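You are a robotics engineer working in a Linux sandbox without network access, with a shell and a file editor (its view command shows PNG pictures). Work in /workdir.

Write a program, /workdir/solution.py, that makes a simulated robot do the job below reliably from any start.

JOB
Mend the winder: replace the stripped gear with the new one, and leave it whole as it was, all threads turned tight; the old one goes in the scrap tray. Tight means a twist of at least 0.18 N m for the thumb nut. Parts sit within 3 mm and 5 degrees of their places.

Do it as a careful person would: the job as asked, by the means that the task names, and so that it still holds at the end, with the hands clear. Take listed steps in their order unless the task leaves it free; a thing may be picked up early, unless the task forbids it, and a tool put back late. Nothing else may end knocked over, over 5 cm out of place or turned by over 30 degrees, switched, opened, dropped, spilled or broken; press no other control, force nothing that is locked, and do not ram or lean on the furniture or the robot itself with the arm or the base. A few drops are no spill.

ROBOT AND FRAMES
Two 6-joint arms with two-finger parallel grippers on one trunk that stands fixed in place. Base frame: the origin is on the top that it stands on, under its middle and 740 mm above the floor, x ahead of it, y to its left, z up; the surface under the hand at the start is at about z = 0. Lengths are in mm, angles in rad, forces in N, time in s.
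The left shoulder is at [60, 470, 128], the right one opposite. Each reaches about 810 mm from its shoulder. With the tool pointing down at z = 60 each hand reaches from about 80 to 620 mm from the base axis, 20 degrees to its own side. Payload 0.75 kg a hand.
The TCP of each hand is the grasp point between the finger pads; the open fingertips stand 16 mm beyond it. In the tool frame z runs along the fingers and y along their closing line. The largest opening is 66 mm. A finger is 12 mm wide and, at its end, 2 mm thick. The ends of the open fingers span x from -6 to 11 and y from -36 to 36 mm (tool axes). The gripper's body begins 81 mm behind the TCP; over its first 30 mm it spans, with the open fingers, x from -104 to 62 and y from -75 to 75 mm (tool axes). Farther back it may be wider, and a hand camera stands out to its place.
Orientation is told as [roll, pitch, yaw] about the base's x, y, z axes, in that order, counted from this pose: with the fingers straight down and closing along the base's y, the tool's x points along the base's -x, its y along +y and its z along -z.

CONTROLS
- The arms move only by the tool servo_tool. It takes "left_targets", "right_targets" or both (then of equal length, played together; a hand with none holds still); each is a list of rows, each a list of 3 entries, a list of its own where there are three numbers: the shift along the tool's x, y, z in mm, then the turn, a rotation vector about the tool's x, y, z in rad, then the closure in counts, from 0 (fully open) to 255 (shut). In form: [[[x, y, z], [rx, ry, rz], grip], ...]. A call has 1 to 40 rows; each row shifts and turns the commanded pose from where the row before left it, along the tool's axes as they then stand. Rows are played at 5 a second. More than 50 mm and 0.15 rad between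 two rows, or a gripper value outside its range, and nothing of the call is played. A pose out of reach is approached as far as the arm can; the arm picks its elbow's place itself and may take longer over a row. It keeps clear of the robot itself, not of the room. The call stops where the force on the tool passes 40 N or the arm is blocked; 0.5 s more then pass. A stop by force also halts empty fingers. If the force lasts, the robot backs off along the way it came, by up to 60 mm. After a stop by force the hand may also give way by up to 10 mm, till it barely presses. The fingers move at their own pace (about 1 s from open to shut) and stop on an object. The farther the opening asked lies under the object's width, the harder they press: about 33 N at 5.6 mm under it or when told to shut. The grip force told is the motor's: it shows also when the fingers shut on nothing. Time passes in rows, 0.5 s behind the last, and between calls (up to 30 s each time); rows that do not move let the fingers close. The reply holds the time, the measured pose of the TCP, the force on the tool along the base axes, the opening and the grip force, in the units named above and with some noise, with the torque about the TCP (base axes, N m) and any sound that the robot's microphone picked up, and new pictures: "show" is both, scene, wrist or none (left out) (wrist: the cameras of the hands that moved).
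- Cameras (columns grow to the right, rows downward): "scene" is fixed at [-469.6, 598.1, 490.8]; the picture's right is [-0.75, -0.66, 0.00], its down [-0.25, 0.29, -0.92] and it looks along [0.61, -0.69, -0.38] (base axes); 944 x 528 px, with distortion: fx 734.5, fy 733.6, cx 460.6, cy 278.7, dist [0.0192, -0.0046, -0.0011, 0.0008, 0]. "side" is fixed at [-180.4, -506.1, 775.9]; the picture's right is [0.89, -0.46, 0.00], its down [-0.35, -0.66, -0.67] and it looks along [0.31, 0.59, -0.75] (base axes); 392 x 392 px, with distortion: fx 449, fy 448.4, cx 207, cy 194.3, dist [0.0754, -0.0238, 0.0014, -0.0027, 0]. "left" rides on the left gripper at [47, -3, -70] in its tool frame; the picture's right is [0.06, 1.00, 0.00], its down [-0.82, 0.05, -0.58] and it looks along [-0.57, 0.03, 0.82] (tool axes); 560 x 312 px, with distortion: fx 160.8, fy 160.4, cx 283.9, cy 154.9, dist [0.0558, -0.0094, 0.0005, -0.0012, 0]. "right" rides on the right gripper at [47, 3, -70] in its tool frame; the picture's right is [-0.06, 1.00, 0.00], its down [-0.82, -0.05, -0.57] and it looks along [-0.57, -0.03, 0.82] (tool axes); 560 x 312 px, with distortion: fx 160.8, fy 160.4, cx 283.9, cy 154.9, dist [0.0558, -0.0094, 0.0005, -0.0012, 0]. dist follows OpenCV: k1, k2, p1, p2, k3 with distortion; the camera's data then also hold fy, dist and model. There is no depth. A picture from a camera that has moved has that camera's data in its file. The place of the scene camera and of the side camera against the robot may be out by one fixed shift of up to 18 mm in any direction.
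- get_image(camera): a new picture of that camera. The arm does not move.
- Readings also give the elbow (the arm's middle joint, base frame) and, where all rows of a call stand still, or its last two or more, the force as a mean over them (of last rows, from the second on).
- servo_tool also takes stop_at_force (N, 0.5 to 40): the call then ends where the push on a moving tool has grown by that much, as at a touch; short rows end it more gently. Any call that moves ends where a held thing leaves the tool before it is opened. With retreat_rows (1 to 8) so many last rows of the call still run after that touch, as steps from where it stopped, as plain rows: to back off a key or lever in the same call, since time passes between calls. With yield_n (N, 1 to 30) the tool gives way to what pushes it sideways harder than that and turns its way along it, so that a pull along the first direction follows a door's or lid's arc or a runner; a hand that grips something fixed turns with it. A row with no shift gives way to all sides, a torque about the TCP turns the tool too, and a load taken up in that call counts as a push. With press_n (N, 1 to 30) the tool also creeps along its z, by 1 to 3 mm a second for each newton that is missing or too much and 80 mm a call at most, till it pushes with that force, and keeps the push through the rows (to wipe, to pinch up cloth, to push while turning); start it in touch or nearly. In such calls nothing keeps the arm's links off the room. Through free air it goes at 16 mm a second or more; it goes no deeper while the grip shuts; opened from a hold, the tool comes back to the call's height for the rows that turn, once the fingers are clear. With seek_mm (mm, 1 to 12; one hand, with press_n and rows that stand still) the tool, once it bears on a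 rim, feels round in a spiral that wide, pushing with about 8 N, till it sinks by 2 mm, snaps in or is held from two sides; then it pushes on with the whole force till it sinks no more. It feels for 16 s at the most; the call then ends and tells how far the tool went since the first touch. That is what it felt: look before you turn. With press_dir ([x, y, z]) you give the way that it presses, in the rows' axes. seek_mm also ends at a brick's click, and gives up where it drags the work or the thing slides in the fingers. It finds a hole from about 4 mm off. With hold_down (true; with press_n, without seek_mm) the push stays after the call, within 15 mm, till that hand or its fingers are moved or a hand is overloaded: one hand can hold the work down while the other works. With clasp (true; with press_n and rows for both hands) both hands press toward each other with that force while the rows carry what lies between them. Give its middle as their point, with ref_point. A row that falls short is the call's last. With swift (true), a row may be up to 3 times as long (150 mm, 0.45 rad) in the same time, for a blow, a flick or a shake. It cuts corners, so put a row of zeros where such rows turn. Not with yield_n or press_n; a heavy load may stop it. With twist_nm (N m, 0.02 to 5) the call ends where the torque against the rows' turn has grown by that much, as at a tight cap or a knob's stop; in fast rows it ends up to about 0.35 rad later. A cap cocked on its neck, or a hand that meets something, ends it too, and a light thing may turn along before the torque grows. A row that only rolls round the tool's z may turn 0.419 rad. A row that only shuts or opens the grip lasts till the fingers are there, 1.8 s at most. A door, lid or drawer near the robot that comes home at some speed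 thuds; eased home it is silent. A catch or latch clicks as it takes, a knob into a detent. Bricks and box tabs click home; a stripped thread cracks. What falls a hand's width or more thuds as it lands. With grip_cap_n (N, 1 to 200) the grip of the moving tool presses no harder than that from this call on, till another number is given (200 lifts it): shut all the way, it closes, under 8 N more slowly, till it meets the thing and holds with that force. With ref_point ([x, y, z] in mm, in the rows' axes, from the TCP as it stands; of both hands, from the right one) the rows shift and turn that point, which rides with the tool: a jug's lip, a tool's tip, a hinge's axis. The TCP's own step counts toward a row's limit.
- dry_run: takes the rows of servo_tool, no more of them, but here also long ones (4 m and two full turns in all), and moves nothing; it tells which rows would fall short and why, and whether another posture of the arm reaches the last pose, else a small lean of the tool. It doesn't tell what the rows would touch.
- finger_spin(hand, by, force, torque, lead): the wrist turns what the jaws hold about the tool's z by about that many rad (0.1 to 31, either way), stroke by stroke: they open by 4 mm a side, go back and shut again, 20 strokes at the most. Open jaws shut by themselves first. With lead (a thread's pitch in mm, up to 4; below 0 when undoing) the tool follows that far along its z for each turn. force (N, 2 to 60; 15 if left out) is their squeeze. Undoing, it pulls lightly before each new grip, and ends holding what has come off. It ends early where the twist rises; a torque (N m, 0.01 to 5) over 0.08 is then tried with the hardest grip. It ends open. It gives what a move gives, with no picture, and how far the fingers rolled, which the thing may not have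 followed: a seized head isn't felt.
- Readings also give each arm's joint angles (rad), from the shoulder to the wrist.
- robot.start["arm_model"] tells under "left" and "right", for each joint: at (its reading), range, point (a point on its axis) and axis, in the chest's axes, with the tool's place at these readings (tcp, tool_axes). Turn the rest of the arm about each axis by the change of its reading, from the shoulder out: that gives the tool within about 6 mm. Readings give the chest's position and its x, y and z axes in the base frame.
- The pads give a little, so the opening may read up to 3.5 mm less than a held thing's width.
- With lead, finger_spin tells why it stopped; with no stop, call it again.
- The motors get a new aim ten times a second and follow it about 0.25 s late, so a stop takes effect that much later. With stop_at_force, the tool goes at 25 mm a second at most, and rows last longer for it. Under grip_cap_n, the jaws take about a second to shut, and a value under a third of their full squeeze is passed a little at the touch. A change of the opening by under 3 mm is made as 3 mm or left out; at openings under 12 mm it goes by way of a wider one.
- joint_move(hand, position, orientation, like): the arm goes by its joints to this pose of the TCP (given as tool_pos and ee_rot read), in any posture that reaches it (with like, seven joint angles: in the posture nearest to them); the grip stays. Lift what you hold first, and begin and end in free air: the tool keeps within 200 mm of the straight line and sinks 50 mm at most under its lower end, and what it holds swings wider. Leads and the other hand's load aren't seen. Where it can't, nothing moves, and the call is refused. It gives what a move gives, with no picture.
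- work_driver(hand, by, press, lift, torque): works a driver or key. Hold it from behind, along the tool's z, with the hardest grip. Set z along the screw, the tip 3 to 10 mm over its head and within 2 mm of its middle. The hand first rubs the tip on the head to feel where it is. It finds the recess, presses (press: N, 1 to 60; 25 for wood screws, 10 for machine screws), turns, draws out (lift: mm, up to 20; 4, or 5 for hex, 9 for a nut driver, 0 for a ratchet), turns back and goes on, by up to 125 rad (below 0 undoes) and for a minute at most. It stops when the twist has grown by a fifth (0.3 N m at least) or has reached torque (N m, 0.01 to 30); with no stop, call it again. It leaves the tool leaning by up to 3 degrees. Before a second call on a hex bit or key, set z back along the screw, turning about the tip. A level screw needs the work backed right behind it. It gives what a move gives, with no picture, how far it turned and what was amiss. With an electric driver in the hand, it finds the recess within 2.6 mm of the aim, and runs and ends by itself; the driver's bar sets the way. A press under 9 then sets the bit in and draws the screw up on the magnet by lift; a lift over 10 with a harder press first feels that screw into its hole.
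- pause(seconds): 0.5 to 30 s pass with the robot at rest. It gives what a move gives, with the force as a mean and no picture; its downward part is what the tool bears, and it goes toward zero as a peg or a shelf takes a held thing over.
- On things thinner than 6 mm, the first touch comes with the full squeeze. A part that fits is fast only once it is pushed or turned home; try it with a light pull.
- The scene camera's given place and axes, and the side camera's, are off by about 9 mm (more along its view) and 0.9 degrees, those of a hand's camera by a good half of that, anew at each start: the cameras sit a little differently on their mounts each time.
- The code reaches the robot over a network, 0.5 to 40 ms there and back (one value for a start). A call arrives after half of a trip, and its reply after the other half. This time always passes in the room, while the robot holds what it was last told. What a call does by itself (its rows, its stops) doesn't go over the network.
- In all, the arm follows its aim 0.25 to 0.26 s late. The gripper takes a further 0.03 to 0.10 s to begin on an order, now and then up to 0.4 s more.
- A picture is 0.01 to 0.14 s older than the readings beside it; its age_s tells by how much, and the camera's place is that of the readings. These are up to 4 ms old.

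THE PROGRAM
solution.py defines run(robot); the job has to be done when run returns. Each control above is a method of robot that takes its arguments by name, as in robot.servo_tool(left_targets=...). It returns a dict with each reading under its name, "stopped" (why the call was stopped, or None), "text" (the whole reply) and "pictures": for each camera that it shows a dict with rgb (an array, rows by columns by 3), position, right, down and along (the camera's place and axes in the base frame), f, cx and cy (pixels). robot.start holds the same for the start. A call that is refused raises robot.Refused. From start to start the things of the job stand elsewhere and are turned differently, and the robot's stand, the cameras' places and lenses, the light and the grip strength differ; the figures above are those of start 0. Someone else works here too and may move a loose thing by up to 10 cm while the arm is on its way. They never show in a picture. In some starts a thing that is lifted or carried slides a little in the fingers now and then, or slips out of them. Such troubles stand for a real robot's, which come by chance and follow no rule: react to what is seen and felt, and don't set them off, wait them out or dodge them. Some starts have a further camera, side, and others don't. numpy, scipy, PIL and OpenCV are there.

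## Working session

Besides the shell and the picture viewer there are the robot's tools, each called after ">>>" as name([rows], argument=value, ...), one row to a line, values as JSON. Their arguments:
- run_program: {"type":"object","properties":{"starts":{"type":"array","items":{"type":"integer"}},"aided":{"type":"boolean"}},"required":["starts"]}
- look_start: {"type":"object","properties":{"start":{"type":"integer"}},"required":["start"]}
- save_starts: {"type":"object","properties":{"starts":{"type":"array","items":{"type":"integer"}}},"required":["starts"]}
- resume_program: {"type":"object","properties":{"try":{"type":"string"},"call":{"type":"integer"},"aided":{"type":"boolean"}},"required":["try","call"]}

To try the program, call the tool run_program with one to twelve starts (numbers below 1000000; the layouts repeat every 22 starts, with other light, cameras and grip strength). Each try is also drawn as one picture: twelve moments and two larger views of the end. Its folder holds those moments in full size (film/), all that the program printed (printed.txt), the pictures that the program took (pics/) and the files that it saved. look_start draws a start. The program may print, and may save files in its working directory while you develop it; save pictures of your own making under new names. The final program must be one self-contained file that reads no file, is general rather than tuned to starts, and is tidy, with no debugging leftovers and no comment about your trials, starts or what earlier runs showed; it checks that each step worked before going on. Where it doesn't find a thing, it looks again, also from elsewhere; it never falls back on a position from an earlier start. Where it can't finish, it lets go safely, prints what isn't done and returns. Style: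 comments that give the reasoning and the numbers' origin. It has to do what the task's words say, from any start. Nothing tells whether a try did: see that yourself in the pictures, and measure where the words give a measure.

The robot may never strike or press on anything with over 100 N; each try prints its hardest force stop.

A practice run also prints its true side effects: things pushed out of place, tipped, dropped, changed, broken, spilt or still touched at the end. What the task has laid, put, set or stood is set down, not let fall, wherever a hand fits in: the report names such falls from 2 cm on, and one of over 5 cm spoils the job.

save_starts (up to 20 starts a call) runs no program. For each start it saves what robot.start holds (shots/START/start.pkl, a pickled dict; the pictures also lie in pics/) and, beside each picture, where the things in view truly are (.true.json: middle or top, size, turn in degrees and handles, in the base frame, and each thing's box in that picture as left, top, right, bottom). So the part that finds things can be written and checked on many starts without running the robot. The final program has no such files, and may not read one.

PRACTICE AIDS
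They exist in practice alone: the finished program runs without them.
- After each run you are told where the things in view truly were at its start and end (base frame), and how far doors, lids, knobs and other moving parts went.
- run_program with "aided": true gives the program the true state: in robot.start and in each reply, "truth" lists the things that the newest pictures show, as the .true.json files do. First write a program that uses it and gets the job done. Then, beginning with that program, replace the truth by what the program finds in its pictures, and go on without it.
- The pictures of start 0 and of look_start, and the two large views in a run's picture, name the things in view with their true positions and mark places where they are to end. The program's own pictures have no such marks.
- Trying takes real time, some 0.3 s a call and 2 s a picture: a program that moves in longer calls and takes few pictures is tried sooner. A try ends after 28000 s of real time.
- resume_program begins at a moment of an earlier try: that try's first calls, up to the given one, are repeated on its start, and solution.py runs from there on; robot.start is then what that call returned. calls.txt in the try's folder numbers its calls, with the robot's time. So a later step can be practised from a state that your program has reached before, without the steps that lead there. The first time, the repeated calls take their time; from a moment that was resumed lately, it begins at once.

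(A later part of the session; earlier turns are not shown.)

```bash
cd /workdir && cat src/e_arm.py src/f_look.py
```

```text
# ---------------------------------------------------------------- arms

LEVERS = np.array([1, 1, 1, 100, 100, 100.0])  # makes turns comparable with shifts, in mm
STILL = [[0, 0, 0], [0, 0, 0]]


class Mishap(Exception):
    """Something did not go as planned; the step can be tried again."""


class Failure(Exception):
    """The job cannot be finished."""


class Chain:
    """Kinematics of one arm in the base frame, from the robot's own arm model."""

    JOINTS = [0, 1, 3, 4, 5, 6]  # the third joint of the model is a dummy

    def __init__(self, start, side):
        model = start["arm_model"][side]
        chest = pose(start["chest position"], np.array(start["chest axes"]).T)
        self.at = np.array(model["at"])[self.JOINTS]
        self.limits = np.array(model["range"])[self.JOINTS]
        self.axes = unit(np.array(model["axis"])[self.JOINTS]) @ chest[:3, :3].T
        self.points = apply(chest, np.array(model["point"])[self.JOINTS])
        axes = Rotation.from_matrix(np.array(model["tool_axes"]).T).as_matrix()
        self.tool = chest @ pose(model["tcp"], axes)
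        self.shoulder = self.points[1]
        self.roll_sign = -np.sign(self.axes[0, 2])  # the hand's yaw is this times (last - first joint)

    def forward(self, q):
        """The tool's pose and its Jacobian (shift and turn per joint, base axes)."""
        m, axes, points = np.eye(4), [], []
        for axis, point, angle in zip(self.axes, self.points, q - self.at):
            axes.append(m[:3, :3] @ axis)
            points.append(apply(m, point))
            r = rotation(axis * angle)
            m = m @ pose(point - r @ point, r)
        tool, axes = m @ self.tool, np.array(axes)
        return tool, np.vstack([np.cross(axes, tool[:3, 3] - np.array(points)).T, axes.T])

    def solve(self, goal, q):
        """Joint angles near q that give the pose, or None."""
        for _ in range(25):
            tool, jacobian = self.forward(q)
            error = np.r_[goal[:3, 3] - tool[:3, 3], rotvec(goal[:3, :3] @ tool[:3, :3].T)]
            if np.abs(error * LEVERS).max() < 0.01:
                return q
            step = np.linalg.lstsq(jacobian, error, rcond=None)[0]
            q = q + step * min(1.0, 0.4 / np.abs(step).max())
        return None

    def usual(self, goal):
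        """A first guess for a pose: the arm turned towards it, the elbow up."""
        x, y = goal[:2, 3] - self.shoulder[:2]
        swing = -self.roll_sign * np.arctan2(y, x)
        return np.array([swing, 0.4, 1.5, 0, 1.3, wrap(swing + self.roll_sign * yaw_of(goal))])


class Arm:
    """One arm, moved in the world frame by where its fingers truly are.

    The motors' readings are off by a few degrees. A Kalman filter, fed by every
    picture of the winder, keeps these errors in `state`: joint offsets, sag of
    shoulder and elbow, the base's place in the world, the fingers' place on the
    wrist, and a small rest that holds only nearby.
    """

    OFFSETS, SAG, BASE, TOOL, REST = slice(0, 6), slice(6, 8), slice(8, 11), slice(11, 17), slice(17, 23)
    REST_SPREAD = spread([0.5] * 3, [0.002] * 3)
    JERK = np.array([1.0, 1.5, 1.5, 1.2, 1.2, 1.5]) / 1000  # scatter of where each joint stops, rad

    def __init__(self, robot, side):
        self.robot, self.side = robot, side
        self.chain = Chain(robot.start, side)
        self.base = np.eye(4)  # first guess of the base frame's pose in the world
        self.state = np.zeros(23)
        self.doubt = spread([0.015, 0.02, 0.02, 0.05, 0.04, 0.05], [0.02] * 2, [30, 30, 0.1],
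                            [0.8] * 3, [0.004] * 3, [0.5] * 3, [0.002] * 3)
        # Friction holds a joint this far from its aim after a move down or up; refined as it moves.
        self.band = np.array([[-4, 4], [-24, 5], [-12, 8], [-3, 3], [-7, 7], [-6, 5]]) / 1000
        self.grip, self.sounds = 0, []
        self.held = self.grasp = None  # the part in the fingers, and its pose in the tool frame
        self.read(robot.start)
        self.aim, self.fixed_at = self.reading, self.q
        self.lens = Shot(robot.start["pictures"][side])
        self.mount, _ = find_mount(self.lens, inverse(self.reading) @ self.lens.told, self.width)

    def read(self, reply):
        side = self.side
        self.reply = reply
        turn = Rotation.from_euler("xyz", reply[side + "_ee_rot"]).as_matrix()
        self.reading = pose(reply[side + "_tool_pos"], turn @ DOWN)
        joints = np.array(reply[side + "_joint angles"])[Chain.JOINTS]
        solved = self.chain.solve(self.reading, joints)  # the pose is told more finely than the joints
        self.q = joints if solved is None else solved
        self.width = reply[side + "_gripper_width"]
        self.force = np.array(reply[side + "_ft_force"])
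        self.torque = np.array(reply[side + "_ft_torque"])
        if reply.get("heard"):
            self.sounds.append(reply["heard"])

    def picture(self):
        """The hand camera's picture: that of the last move if it brought one."""
        pictures = self.reply.pop("pictures", None) or self.robot.get_image(camera=self.side)["pictures"]
        return Shot(pictures[self.side])

    # ------------------------------------------------------------ where the hand is

    def _bend(self, q, state):
        """True less read joint angles. Sag grows with the hand's lever about the joint."""
        bend = state[self.OFFSETS].copy()
        bend[1:3] += state[self.SAG] * self.chain.forward(q)[1][2, 1:3] / 400
        return bend

    def ends(self, state):
        """The base frame in the world, and the fingers in the wrist's tool frame."""
        x, y, yaw = state[self.BASE]
        return upright(x, y, 0, yaw) @ self.base, twist(state[self.TOOL] + state[self.REST])

    def hand(self, q=None, state=None):
        q, state = self.q if q is None else q, self.state if state is None else state
        base, tool = self.ends(state)
        return base @ self.chain.forward(q + self._bend(q, state))[0] @ tool

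    def load(self):
        """The pose of the held part."""
        return self.hand() @ self.grasp

    def joints_for(self, goal, near=None):
        """The readings at which the hand truly has this pose, or None."""
        base, tool = self.ends(self.state)
        goal = inverse(base) @ goal @ inverse(tool)
        q = self.chain.solve(goal, self.chain.usual(goal) if near is None else near + self._bend(near, self.state))
        if q is None:
            return None
        q = q - self._bend(q - self._bend(q, self.state), self.state)
        return q if near is not None else np.r_[q[:5], wrap(q[5])]

    def reaches(self, goal, elbow=0.65):
        """Whether the pose is within the joints' ranges with the elbow still bent this much."""
        q = self.joints_for(goal)
        low, high = self.chain.limits.T
        return q is not None and q[2] > elbow and bool(((q > low + 0.05) & (q < high - 0.05)).all())

    def predict(self):
        """The camera's pose, its covariance, and its change with the state (camera axes)."""
        moved = untwist(inverse(self.hand(self.fixed_at)) @ self.hand()) * LEVERS
        keep = np.ones(23)
        keep[self.REST] = np.exp(-np.linalg.norm(moved) / 150 - 0.03)
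        self.state, self.fixed_at = self.state * keep, self.q
        self.doubt = self.doubt * np.outer(keep, keep)
        self.doubt[self.REST, self.REST] += (1 - keep[-1] ** 2) * self.REST_SPREAD
        camera = self.hand() @ self.mount
        slope = np.stack([untwist(inverse(camera) @ self.hand(state=self.state + d) @ self.mount) / 1e-5
                          for d in 1e-5 * np.eye(23)], 1)
        return camera, slope @ self.doubt @ slope.T, slope

    def correct(self, shift, before, after, slope):
        """Take in that the camera's pose moved by `shift` and its covariance shrank."""
        gain = self.doubt @ slope.T @ np.linalg.inv(before)
        self.state = self.state + gain @ shift
        self.doubt = self.doubt - gain @ (before - after) @ gain.T

    # ------------------------------------------------------------ moving

    def holds(self):
        """The pads give by up to 3.5 mm, and a part may sit off their middle."""
        return self.held is not None and self.width > self.held.width - 7

    def send(self, steps, show=False, may_stop=False, **options):
        """Play rows of shift and turn. Tells whether they all ran."""
        for first in range(0, len(steps), 40):
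            rows = [step + [self.grip] for step in steps[first:first + 40]]
            last = first + 40 >= len(steps)
            self.read(self.robot.servo_tool(**{self.side + "_targets": rows}, **options,
                                            show="wrist" if show and last else "none"))
            stopped = self.reply["stopped"]
            if stopped:
                self.aim = self.reading  # as the robot has it after any stop
            if self.held and not self.holds():
                raise Mishap(f"the {self.held.name} slipped out of the fingers")
            if stopped and not may_stop:
                raise Mishap(stopped)
            if stopped:
                return False
        return True

    def sync(self):
        """Make the robot aim at where the hand is, so that the aim is known. For free air only."""
        self.read(self.robot.joint_move(hand=self.side, position=self.reply[self.side + "_tool_pos"],
                                        orientation=self.reply[self.side + "_ee_rot"],
                                        like=self.reply[self.side + "_joint angles"]))
        self.aim = self.reading

    def play(self, aims, rest=1, **options):
        """Aim the motors at these joint angles, one set a row, then wait for `rest` rows."""
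        steps = []
        for q in aims:
            goal = self.chain.forward(q)[0]
            change = untwist(inverse(self.aim) @ goal)
            parts = int(max(np.linalg.norm(change[:3]) / 48, np.linalg.norm(change[3:]) / 0.148)) + 1
            for left in range(parts, 0, -1):
                step = untwist(inverse(self.aim) @ goal) / left
                steps.append([step[:3].tolist(), step[3:].tolist()])
                self.aim = self.aim @ twist(step)
        return self.send(steps + [STILL] * rest, **options)

    def line(self, start, goal, step):
        """Poses along a straight line, easing in and out, turning the way that the wrist allows."""
        ends = [self.joints_for(m) for m in (start, goal)]
        if any(q is None for q in ends):
            raise Mishap("a pose is out of reach")
        allowed = self.chain.roll_sign * ((ends[1] - ends[0]) @ [-1, 0, 0, 0, 0, 1])
        swing = allowed + wrap(yaw_of(goal) - yaw_of(start) - allowed)
        shift = goal[:3, 3] - start[:3, 3]
        lean = rotvec(start[:3, :3].T @ rotation((0, 0, -swing)) @ goal[:3, :3])
        n = int(max(np.linalg.norm(shift) / step, np.hypot(swing, np.linalg.norm(lean)) / 0.12)) + 1
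        pace = np.minimum(1, 0.5 + 0.5 * np.minimum(np.arange(n + 1), np.arange(n + 1)[::-1]))
        return [pose(start[:3, 3] + shift * f, rotation((0, 0, swing * f)) @ start[:3, :3] @ rotation(lean * f))
                for f in np.cumsum(pace)[int(n == 1):] / pace.sum()]

    def follow(self, track, learn=True, **options):
        """Run the joints along the track, each aimed ahead by what its friction holds back."""
        steps = np.diff(track, axis=0)
        way = np.sign(steps) * (np.abs(steps) * len(steps) > 0.001)
        middle, half = self.band.mean(1), np.diff(self.band, axis=1)[:, 0] / 2
        aims = np.vstack([track[0] + middle + 0.7 * half * way[0], track[1:] + middle + half * way])
        done = self.play(aims, **options)
        if done and learn:
            for j in np.flatnonzero(way[-1]):
                side = int(way[-1, j] > 0)
                miss = np.clip(track[-1, j] - self.q[j], -0.015, 0.015)
                self.band[j, side] += 0.5 * miss
                self.band[j, 1 - side] += 0.15 * miss
                self.band[j] = np.sort(self.band[j])
        return done

    def move(self, *goals, step=30, **options):
        """Go through the poses in straight lines, `step` mm a row."""
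        here, track = self.hand(), [self.q]
        for goal in goals:
            for between in self.line(here, goal, step):
                track.append(self.joints_for(between, track[-1]))
                if track[-1] is None:
                    raise Mishap("a pose is out of reach")
            here = goal
        return self.follow(np.array(track), **options)

    def settle(self, goal, within, tip=(0, 0, 0), tries=5):
        """Nudge the hand until the point `tip` (tool frame) is where `goal` has it.

        `within` bounds the miss sideways, in height and in angle. Small misses are
        left to the light joints, as the shoulder jerks by millimetres when it starts.
        Returns the last miss as a share of these bounds.
        """
        scale = np.repeat(within, (2, 1, 3))

        def miss(q):
            hand = self.hand(q)
            return np.r_[apply(goal, tip) - apply(hand, tip), rotvec(goal[:3, :3] @ hand[:3, :3].T)] / scale

        for left in range(tries, -1, -1):
            error = miss(self.q)
            worst = max(np.hypot(*error[:2]), abs(error[2]), np.linalg.norm(error[3:]))
            if worst < 1 or not left:
                return worst
            slope = np.stack([(error - miss(self.q + d)) / 1e-4 for d in 1e-4 * np.eye(6)], 1)
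            choices = []
            for use in map(np.array, itertools.product((True, False), repeat=6)):
                if use.any():
                    change = np.zeros(6)
                    change[use] = np.linalg.lstsq(slope[:, use], error, rcond=None)[0]
                    scatter = ((slope * self.JERK)[:, use] ** 2).sum()
                    choices.append((((error - slope @ change) ** 2).sum() + scatter, change))
            self.follow(np.array([self.q, self.q + min(choices, key=lambda c: c[0])[1]]), rest=0)

    def relax(self):
        """Stop pressing: aim each joint at the middle of its friction."""
        self.play([self.q + self.band.mean(1)], rest=0)

    def roll(self, angle, step=0.3, **options):
        """Turn the last joint alone; counter-clockwise from above if the angle is positive."""
        rows = int(abs(angle) / step) + 1
        self.aim = self.aim @ upright(0, 0, 0, -angle)
        return self.send([[[0, 0, 0], [0, 0, -angle / rows]]] * rows, **options)

    def open(self, width):
        """Set the opening in mm; the fingers go there with the next move."""
        self.grip = int(np.clip(round(255 * (1 - width / 66)), 0, 255))

    def move_fingers(self, width, **options):
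        self.open(width)
        self.send([STILL], **options)


# ---------------------------------------------------------------- finding things


def find_mount(shot, nominal, width):
    """The camera's true place on the hand, from the outline of the fingers."""
    back = inverse(nominal)
    points, tangents = finger_edges(width)
    points, tangents = apply(back, points), tangents @ back[:3, :3].T
    shot.camera = np.eye(4)
    grey = np.log(cv2.GaussianBlur(shot.image.mean(2), (0, 0), 1.5) + 10)
    across = shot.normals(np.eye(4), points, tangents)[1]
    a = np.arange(-11, 11.1, 1.0)
    shifts = np.stack(np.meshgrid(a, a, 2 * a), -1).reshape(-1, 3)
    uv = shot.project(points + shifts[:, None])
    contrast = np.minimum(np.abs(shot.sample(uv + 2 * across, grey) - shot.sample(uv - 2 * across, grey)), 0.6)
    fit = align(shot, lambda m: (apply(m, points), tangents, np.ones(len(points))),
                pose(shifts[contrast.sum(1).argmax()]), np.eye(4), spread([4, 4, 7], [0.006] * 3), (4, 3, 2, 1.5))
    return nominal @ inverse(fit.pose), fit.match


def colour_layers(image, table):
    """How much each pixel has of each colour, from 0 to 1.

    Colours are told by their log ratio to the grey table nearby, which takes out
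    the light and the camera's cast. `table` marks pixels that may well show it.
    """
    logs = np.log(cv2.GaussianBlur(image, (0, 0), 0.6) + 8)
    grey = np.median(logs[table], axis=0)
    for tolerance in (0.3, 0.12, 0.08):
        off = logs - grey
        plain = table & (np.abs(off.mean(2)) < tolerance) & (np.ptp(off, axis=2) < 0.08)
        weight = plain.astype(np.float32)[..., None] + 1e-4
        sums = cv2.blur(cv2.blur(np.dstack([np.where(plain[..., None], logs, grey) * weight, weight]), (71, 71)), (71, 71))
        grey = sums[..., :3] / sums[..., 3:]
    r, g, b = np.moveaxis(logs - grey, 2, 0)
    light, vivid = (r + g + b) / 3, ramp(np.abs(r - g) + np.abs(g - b), 0.25, 0.4)
    red = ramp(r - g, 0.5, 0.7)
    yellow = ramp(g - b, 0.6, 0.8) * (1 - red)
    cream = ramp(r - b, 0.05, 0.11) * ramp(light, -0.35, -0.2)
    return {"red": red, "yellow": yellow, "teal": ramp(g - r, 0.12, 0.3) * ramp(b - r, 0.1, 0.25),
            "wood": ramp(r - b, 0.25, 0.45) * (1 - red) * (1 - yellow),
            "black": ramp(-light, 0.45, 0.7) * (1 - vivid),
            "white": np.maximum(ramp(light, 0.05, 0.13), cream) * (1 - vivid)}


class View:
    """A shot prepared for finding things by the colour and shape of their patch.

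    `covers` are bodies whose pixels tell nothing; `others` are the remaining known ones.
    """

    def __init__(self, shot, covers, others):
        self.shot, self.covers, self.others = shot, covers, others
        self.rays = shot.rays()
        self.ground = shot.on_plane(self.rays, 0)
        self.open = (np.linalg.norm(self.ground - shot.camera[:3, 3], axis=2) < 900) & ~self.behind(covers)
        table = self.open & ~self.behind(others)
        self.layers = colour_layers(shot.image, table if table.sum() > 500 else np.ones_like(table))

    def behind(self, bodies):
        """The pixels that show these bodies, with a margin for their doubtful place."""
        coarse = self.ground[1::3, 1::3]
        mask = hidden(self.shot.camera, coarse.reshape(-1, 3), bodies, 3).reshape(coarse.shape[:2])
        return cv2.resize(mask.astype(np.float32), tuple(map(int, self.shot.size))) > 0

    def share_seen(self, thing, where):
        return self.shot.shows(apply(where, thing.cloud), self.covers).mean()

    def overlap(self, thing, direction, distance, usable):
        """A function of the thing's pose: intersection over union of its patches with the picture's."""
        window = usable & (self.rays @ direction > np.cos(np.arctan(1.5 * thing.radius / distance)))
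        stride = int(np.sqrt(window.sum() / 1500)) + 1
        window[np.arange(len(window)) % stride > 0] = False
        window[:, np.arange(window.shape[1]) % stride > 0] = False
        ends = self.shot.camera[:3, 3] + 2000 * self.rays[window]
        solids = [solid for solid in thing.solids if solid.colour]
        shown = {solid.colour: self.layers[solid.colour][window] for solid in solids}

        def score(where):
            back = inverse(where)
            eye, local = apply(back, self.shot.camera[:3, 3]), apply(back, ends)
            top = np.full(len(ends), -1)
            for k in np.argsort([solid.top for solid in solids]):
                top[solids[k].blocks(eye, local, 0)] = k
            colours = np.array([solid.colour for solid in solids] + [""])[top]
            both = sum(layer[colours == colour].sum() for colour, layer in shown.items())
            return both / ((top >= 0).sum() + shown[thing.colour][top < 0].sum() + 1e-6)
        return score

    def guesses(self, thing, usable, floors):
        """For each patch of the thing's colour and about its size: its overlap and poses to begin from."""
        patches = (self.layers[thing.colour] * usable > 0.5).astype(np.uint8)
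        patches = cv2.morphologyEx(patches, cv2.MORPH_CLOSE, np.ones((3, 3), np.uint8))
        count, labels, stats, _ = cv2.connectedComponentsWithStats(patches)
        yaws = np.arange(0, 2 * np.pi, np.pi / 12)
        for label in 1 + np.argsort(-stats[1:count, cv2.CC_STAT_AREA])[:8]:
            direction = unit(self.rays[labels == label].mean(0))
            distance = np.linalg.norm(self.shot.on_plane(direction, 0) - self.shot.camera[:3, 3])
            if stats[label, cv2.CC_STAT_AREA] < 0.15 * (self.shot.focal[0] * thing.radius / distance) ** 2:
                continue
            starts = []
            for rest in thing.rests:
                middle = apply(rest, thing.middle)
                spins = yaws if thing.period > Teeth.PITCH or 0.1 < tilt_of(rest) < 3 else [0]
                for floor, point in floors(lambda height: self.shot.on_plane(direction, height + middle[2])):
                    starts += [(upright(*point[:2], floor, yaw), pose((*-middle[:2], 0)) @ rest) for yaw in spins]
            if starts:
                yield self.overlap(thing, direction, distance, usable), starts

    def find(self, thing, floors):
        """Poses at which the thing may lie, the best first, each with its overlap."""
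        colours = {solid.colour for solid in thing.solids if solid.colour}
        alike = [([s for s in solids if s.colour in colours], where) for solids, where in self.others]
        found = []
        for score, starts in self.guesses(thing, self.open & ~self.behind(alike), floors):
            starts.sort(key=lambda start: -score(start[0] @ start[1]))
            if score(starts[0][0] @ starts[0][1]) > 0.25:
                found += [climb(score, *start, thing.radius) for start in starts[:3]]
        found = [(value, where) for value, where in found if self.share_seen(thing, where) > 0.4]
        return sorted(found, key=lambda pair: -pair[0])


def climb(score, place, rest, radius):
    """Shift and turn a place on the floor while the score of place @ rest grows."""
    best = score(place @ rest)
    for step in radius * np.array([0.2, 0.1, 0.05, 0.025]):
        moves = [upright(s * step * x, s * step * y, 0, s * step * turn / radius)
                 for x, y, turn in np.eye(3) for s in (-1, 1)]
        for _ in range(8):
            values = [score(place @ move @ rest) for move in moves]
            if max(values) <= best + 1e-4:
                break
            best, place = max(values), place @ moves[np.argmax(values)]
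    return best, place @ rest
```

```bash
cd /workdir && cat src/g_scene.py src/h_plan.py; cat tools/dev.py tools/build.sh tools/lib.py tools/mont.py
```

```text
# ---------------------------------------------------------------- what is known, and what is seen

RESTING = spread([5, 5, 1.5], [0.015, 0.015, 0.1])  # how far a thing may be from where its patch put it
ON_SHAFT = spread([0.3, 0.3, 4], [0.015, 0.015, 0.08])
SLIDING = spread([1.5, 0.4, 1.5], [0.01, 0.05, 0.04])  # a part between the pads, about their middle
PADS = pose((2, 0, 11))
GOOD_MATCH = 0.45  # share of an outline that has to lie on edges; chance gives about a quarter


class Scene:
    """The things on the table, in the world frame."""

    def __init__(self):
        self.frame, self.tray, self.leaflet = make_frame(), make_tray(), make_leaflet()
        self.cone, self.crank, self.nut, self.cover = make_cone(), make_crank(), make_nut(), make_cover()
        self.old_gear, self.new_gear = make_gear("stripped gear", "yellow"), make_gear("new gear", "white")
        self.outer = [self.cover, self.nut, self.crank, self.cone]
        self.things = [self.frame, self.tray, self.leaflet, self.old_gear, self.new_gear] + self.outer
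        self.whole = Thing("winder", [solid.moved(part.home[:3, 3]) for part in self.outer
                                      for solid in part.solids if solid.colour] + self.frame.solids[:1])
        self.base = np.eye(4)

    def place_winder(self):
        self.frame.pose, self.old_gear.pose = np.eye(4), self.old_gear.home
        self.frame.landmark = True
        for part in self.outer:
            part.pose, part.landmark = part.home, True

    def known(self, *without):
        return [thing for thing in self.things if thing.pose is not None and thing not in without]

    def obstacles(self, *without):
        return robot_bodies(self.base) + [(thing.bulk, thing.pose) for thing in self.known(*without)]

    def blockers(self, arm, *without):
        """What may hide something from this arm's camera."""
        bodies = [(finger_solids(arm.width), arm.hand())]
        if arm.held and arm.held not in without:
            bodies.append((arm.held.bulk, arm.load()))
        return bodies + [(thing.solids, thing.pose) for thing in self.known(*without)]

    def floor_at(self, point, thing):
        """The height of what lies under a point."""
        tops = [solid.top + other.pose[2, 3] for other in self.known(thing, self.leaflet) for solid in other.bulk
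                if solid.distance(np.r_[apply(inverse(other.pose), point)[:2], solid.top]) < 0.1]
        return max(tops, default=0.0)

    def floors(self, thing):
        """A function that lists the heights and places at which a line of sight may meet the thing."""
        def on_table(point_at):
            return [(0.0, point_at(0.0))]

        def anywhere(point_at):
            heights = {round(self.floor_at(point_at(z), thing), 1) for z in range(0, 70, 5)}
            spots = [(z, point_at(z)) for z in heights if abs(self.floor_at(point_at(z), thing) - z) < 1]
            return spots + [(z, thing.home[:3, 3]) for z in np.arange(thing.home[2, 3], thing.entry + 2, 3)
                            if apart(pose(point_at(z)), thing.home) < 5 + thing.radius / 5]
        return anywhere if isinstance(thing, Part) and thing.last_seen is not None else on_table

    def view(self, shot, arm, thing, hand=None):
        """The shot made ready to look for the thing in it."""
        covers = [(finger_solids(arm.width), arm.hand() if hand is None else hand)] + robot_bodies(self.base)
        if self.leaflet in self.known(thing):
            covers.append((self.leaflet.bulk, self.leaflet.pose))
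        return View(shot, covers, [(other.solids, other.pose) for other in self.known(thing, self.leaflet)])

    def fix(self, arm, shot, rough=False):
        """Correct the arm's idea of itself by the winder's outline. Tells whether that showed."""
        camera, before, slope = arm.predict()
        shot.camera = start = camera
        landmarks = [thing for thing in self.known() if thing.landmark]
        if rough:
            found = View(shot, self.blockers(arm, *self.things), []).find(self.whole, self.floors(self.whole))
            if not found or found[0][0] < 0.5:
                return False
            start = found[0][1] @ camera
        blockers = self.blockers(arm, *landmarks)

        # The camera is held still and the winder moved instead: `where` is the camera, moved along.
        def edges_at(where):
            shift = where @ inverse(camera)
            return outline(shot, [(thing.solids, shift @ thing.pose) for thing in landmarks], blockers)

        wide = (8, 5) if rough or np.trace(before[:3, :3]) > 9 else ()
        fit = align(shot, edges_at, start, camera, before, wide + (4, 2.5, 1.5, 1.5))
        if fit.match > GOOD_MATCH and fit.count > 25:
            arm.correct(untwist(inverse(fit.pose) @ camera), before, fit.covariance, slope)
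            shot.camera = arm.hand() @ arm.mount
            return True
        return False

    def track(self, arm, shot, thing):
        """Refine a thing's pose where it is thought to be. Tells whether it is there."""
        rest = pose(axes=rotation((0, 0, -yaw_of(thing.pose))) @ thing.pose[:3, :3])
        on_shaft = isinstance(thing, Part) and thing.on_shaft(thing.pose)
        start = upright(*thing.home[:2, 3], thing.pose[2, 3], yaw_of(thing.pose)) if on_shaft else thing.pose
        fit = align_thing(shot, thing, start, ON_SHAFT if on_shaft else carried(RESTING, rest),
                          self.blockers(arm, thing))
        if fit.match > GOOD_MATCH:
            thing.pose = thing.last_seen = fit.pose
        return fit.match > GOOD_MATCH

    def locate(self, arm, shot, thing):
        """Find a thing anywhere in a shot, by its patch and then by its outline."""
        before = thing.pose
        for overlap, where in self.view(shot, arm, thing).find(thing, self.floors(thing))[:3]:
            if thing.period == 0 and before is not None and tilt_of(where) < 0.1:
                where = upright(*where[:3, 3], yaw_of(before))  # a round part is put back turned as it was
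            thing.pose = where
            if overlap > 0.5 and self.track(arm, shot, thing):
                return True
        thing.pose = before
        return False

    def check_grasp(self, arm, shot):
        """Measure how the held part sits in the fingers; it may have slid."""
        part, hand = arm.held, arm.hand()
        doubt = carried(SLIDING, inverse(PADS) @ arm.grasp)

        def fit_after(slide):
            start = hand @ PADS @ twist(np.array(slide, float)) @ inverse(PADS) @ arm.grasp
            return align_thing(shot, part, start, doubt, [(finger_solids(arm.width), hand)])

        fit = fit_after(np.zeros(6))
        if fit.match < 0.6:
            wider = [fit_after((x, 0, z, 0, pitch, 0))
                     for x in (-4, 0, 4) for z in (-4, 0, 4, 8) for pitch in (-0.2, 0, 0.2)]
            fit = max([fit] + wider, key=lambda f: f.match + 0.08 * (f is fit))
        if fit.match > GOOD_MATCH:
            arm.grasp = inverse(hand) @ fit.pose


# ---------------------------------------------------------------- planning

HOVER = 55  # the hand looks at a part from this far before it grips it


def room(scene, hands, opening, *without):
    """The least clearance of the fingers and of the hand's body at these poses."""
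    bodies, gaps = scene.obstacles(*without), []
    for cloud in (finger_cloud(opening), HAND_CLOUD):
        points = np.vstack([apply(hand, cloud) for hand in hands])
        gaps.append(clearance(points, bodies).min() if points[:, 2].min() > 1 else 0.0)
    return gaps


def merit(scene, arm, hand, opening, *without):
    """How good a pose is to come down to: roomy, and with the wrist well inside its range."""
    if not (arm.reaches(hand) and arm.reaches(backed(hand, HOVER), elbow=0.5)):
        return -np.inf
    fingers, body = room(scene, [backed(hand, d) for d in (0, 15, 35, HOVER)], opening, *without)
    if min(fingers, body) < 1.5:
        return -np.inf
    facing = abs(wrap(yaw_of(inverse(scene.base) @ hand)))
    return min(fingers, 10) + 0.4 * min(body, 25) - 0.5 * facing - 5 * max(0, abs(arm.joints_for(hand)[5]) - 2.4)


def turns_of(part, target):
    """The poses that do as well as the target: a gear meshes again after each tooth."""
    count = 20 if part.period == Teeth.PITCH else 1
    return [target @ upright(0, 0, 0, k * part.period) for k in range(count)]


def choose_grip(scene, arm, part, target):
    """The best pose in which to grip a part that is to go to `target` (None: anywhere), and its merit."""
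    grips = part.grips()
    merits = np.array([merit(scene, arm, part.pose @ grip, part.opening, part) for grip in grips])
    if target is not None and merits.max() > -np.inf:
        there = np.array([merit(scene, arm, target @ grip, part.opening, part) for grip in grips])
        merits += there.max() if part.period == Teeth.PITCH or part is scene.nut else there
    return grips[merits.argmax()], merits.max()


def choose_turn(scene, arm, targets):
    """Of several targets for the held part, the one that suits the hand best."""
    merits = [merit(scene, arm, target @ inverse(arm.grasp), arm.held.opening) for target in targets]
    if max(merits) == -np.inf:
        raise Mishap(f"there is no room to put the {arm.held.name} there")
    return targets[int(np.argmax(merits))]


def choose_spot(scene, arms, part, grasp, near, reserved):
    """A bare place near `near` at which all these arms can set the part down and take it up.

    Only the table between the robot and the winder's far side is used: the
    robot's own feet stand on it, and the survey has seen the rest.
    """
    far = apply(inverse(scene.base), (0, 0, 0))[0] + 60
    grid = np.stack(np.meshgrid(np.arange(0, far, 10), np.arange(-450, 451, 10), [0]), -1).reshape(-1, 3)
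    grid = apply(scene.base, grid)
    rest, bodies, choices = part.rests[0], scene.obstacles(part) + reserved, []
    cloud = apply(rest, part.cloud)
    cloud = cloud[np.unique((cloud[:, :2] / 12).round(), axis=0, return_index=True)[1]] * [1, 1, 0] + [0, 0, 8]
    for yaw in (0, np.pi / 2, -np.pi / 2, np.pi) if part.period > Teeth.PITCH else (0,):
        points = grid[:, None] + apply(upright(0, 0, 0, yaw), cloud)
        gap = clearance(points, bodies).min(1)
        on_table = apply(inverse(scene.base), points)[..., 0].min(1) > -45
        cost = np.linalg.norm(grid - near * [1, 1, 0], axis=1) + 6 * np.maximum(0, 32 - gap) + 25 * abs(yaw)
        choices += [(cost[k], upright(*grid[k], yaw) @ rest) for k in np.flatnonzero((gap > 8) & on_table)]
    for _, spot in sorted(choices, key=lambda choice: choice[0]):
        if all(apart(inverse(scene.base) @ spot, pose(arm.chain.shoulder)) < 540 for arm in arms):
            hands = [spot @ inverse(grasp)] if part.period > Teeth.PITCH or part is scene.cone else \
                [spot @ grip for grip in part.grips()[::3]]
            if all(any(merit(scene, arm, hand, part.opening, part) > 11 for hand in hands) for arm in arms):
                return spot
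    raise Failure(f"there is no free place for the {part.name}")


def choose_route(scene, arm, goal):
    """Poses that lead to the goal clear of everything, as low as may be: what slips should not fall far."""
    here, bodies = arm.hand(), scene.obstacles()
    cloud = [finger_cloud(max(arm.width, 66 * (1 - arm.grip / 255))), HAND_CLOUD]
    cloud = np.vstack(cloud + ([apply(arm.grasp, arm.held.cloud)] if arm.held else []))

    def gap(poses):
        points = np.vstack([apply(m, cloud) for m in poses])
        return min(clearance(points, bodies).min(), points[:, 2].min())

    def lifted(m, z):
        return raised(m, max(0, z - m[2, 3]))

    wanted = min(13, gap([here, goal]) - 1)
    corners = [pose((a[0, 3], b[1, 3], 0), m[:3, :3]) for a, b in ((here, goal), (goal, here)) for m in (here, goal)]
    for z in np.arange(min(here[2, 3], goal[2, 3]), 345, 12):
        for via in [[]] + [[lifted(corner, z)] for corner in corners]:
            stops = [here] + [lifted(here, z)] + via + [lifted(goal, z), goal]
            stops = [here] + [b for a, b in zip(stops, stops[1:]) if np.abs(a - b).max() > 1e-6]
            if all(arm.reaches(m, elbow=0.4) for m in stops[1:]) and \
                    all(gap(arm.line(a, b, 12)) > wanted for a, b in zip(stops, stops[1:])):
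                return stops[1:]
    raise Mishap("no clear way leads there")


def choose_viewpoint(scene, arm, points, height, yaws):
    """A pose at this height, at one of these yaws, from which the camera sees most of the points."""
    middle, shoulder = points.mean(0), apply(scene.base, arm.chain.shoulder)
    inwards = unit((shoulder - middle) * [1, 1, 0])
    choices = []
    for yaw in yaws:
        for back in range(0, 400, 20):
            hand = hand_at(*(middle + back * inwards)[:2], height, yaw + yaw_of(scene.base)) @ pose((height / 12, 0, 0))
            if arm.reaches(hand) and min(room(scene, [hand], 66)) > 20:
                arm.lens.camera = hand @ arm.mount
                choices.append((arm.lens.shows(points, [(finger_solids(66), hand)]).mean(), hand))
                break
    return max(choices, key=lambda choice: choice[0])[1] if choices else None


def roll_range(scene, arm, hand, opening, *without):
    """How far the hand can turn clockwise (below 0) and counter-clockwise from this pose."""
    roll, ends = arm.joints_for(hand)[5], []
    for way in (-0.1, 0.1):
        turn = 0.0
        while abs(roll + arm.chain.roll_sign * (turn + way)) < 2.75:
            fingers, body = room(scene, [hand @ upright(0, 0, 0, -turn - way)], opening, *without)
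            if fingers < 2 or body < 8:
                break
            turn += way
        ends.append(turn)
    return ends




# ======== development harness ========
import pickle, time, sys, io
np.set_printoptions(precision=2, suppress=True, linewidth=200)
LOG=[]; RESUME=None; QUIET=[False]; GUARD=True
class Spy:
    def __init__(s,robot):
        s._r=robot; s._old=pickle.load(open('/workdir/runs/%s/log.pkl'%RESUME[0],'rb'))[:RESUME[1]+1] if RESUME else []
        s.start=s._old[0]['out'] if s._old else robot.start; s.Refused=robot.Refused; s.truth={}; s._see(s.start); LOG.append(dict(name='start',out=s.start,args={})); QUIET[0]=bool(s._old)
        if s._old and hasattr(robot,'start'):
            last=[e['out'] for e in s._old if 'left_tool_pos' in e['out']][-1]
            if 'left_tool_pos' in robot.start: assert np.abs(np.subtract(last['left_tool_pos'],robot.start['left_tool_pos'])).max()<1.5,('diverged',last['left_tool_pos'],robot.start['left_tool_pos'])
    def _see(s,o):
        for t in o.get('truth',[]): s.truth[t['name']]=t
    def __getattr__(s,n):
        def f(*a,**k):
            i=len(LOG)
            if i<len(s._old):
                e=s._old[i]; o=e['out']; assert e['name']==n,('replay',i,n,e['name'])
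                for h in('left_targets','right_targets'):
                    if h in k:
                        d=np.abs(np.sum([r[0] for r in k[h]],0)-np.sum([r[0] for r in e['args'][h]],0)).max()
                        if d>.3: print('replay differs',i,d)
            else: QUIET[0]=False; o=getattr(s._r,n)(*a,**k)
            LOG.append(dict(name=n,args=k,out=o)); s._see(o)
            for l in o['text'].split('\n'):
                if l and not l.startswith(('t:','left','right','chest','taken','stops so far')): say('  >',l[:300])
            if GUARD and not QUIET[0] and 'passed its limit' in str(o.get('stopped')): raise RuntimeError('force stop')
            return o
        return f
def say(*a):
    if not QUIET[0]: print(f'[{len(LOG)-1}]',*a)
def note(**k): LOG[-1].setdefault('notes',[]).append(k)
#!/bin/sh
# build.sh [experiment]  -> solution.py
cd /workdir; cat src/*.py > solution.py
if [ -n "$1" ]; then cat tools/dev.py "$1" >> solution.py; fi
cp solution.py tools/sol.py; python3 -m py_compile solution.py
import sys,glob,pickle,numpy as np
exec(''.join(open(f).read() for f in sorted(glob.glob('/workdir/src/*.py'))))
np.set_printoptions(precision=2, suppress=True, linewidth=200)
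def loadlog(r): return pickle.load(open(glob.glob('/workdir/runs/%s*/log.pkl'%r)[0],'rb'))
import sys,pickle,numpy as np,cv2
def pics(path,cam=None):
    L=pickle.load(open(path,'rb')); out=[]
    for i,e in enumerate(L):
        for c,p in e['out'].get('pictures',{}).items():
            if cam is None or c in cam: out.append((i+1,c,p,e))
    return out
def montage(ims,cols,out='/tmp/a.png',scale=1):
    ims=[cv2.resize(i,None,fx=scale,fy=scale,interpolation=cv2.INTER_CUBIC if scale>1 else cv2.INTER_AREA) if scale!=1 else i for i in ims]
    h=max(i.shape[0] for i in ims); w=max(i.shape[1] for i in ims); rows=-(-len(ims)//cols)
    M=np.zeros((rows*h,cols*w,3),np.uint8)
    for k,i in enumerate(ims): M[k//cols*h:k//cols*h+i.shape[0],k%cols*w:k%cols*w+i.shape[1]]=i
    cv2.imwrite(out,M[:,:,::-1])
def label(im,t):
    im=np.ascontiguousarray(im).copy(); cv2.putText(im,str(t),(3,14),0,0.45,(255,255,0),1,cv2.LINE_AA); return im
if __name__=='__main__':
    P=pics(sys.argv[1]+'/log.pkl',sys.argv[2].split(','))
    if len(sys.argv)>5: 
        sel=eval(sys.argv[5]); P=[p for p in P if p[0] in sel]
    montage([label(p['rgb'],f"{i} {e.get('tag','')}") for i,c,p,e in P],int(sys.argv[3]),scale=float(sys.argv[4]))
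```

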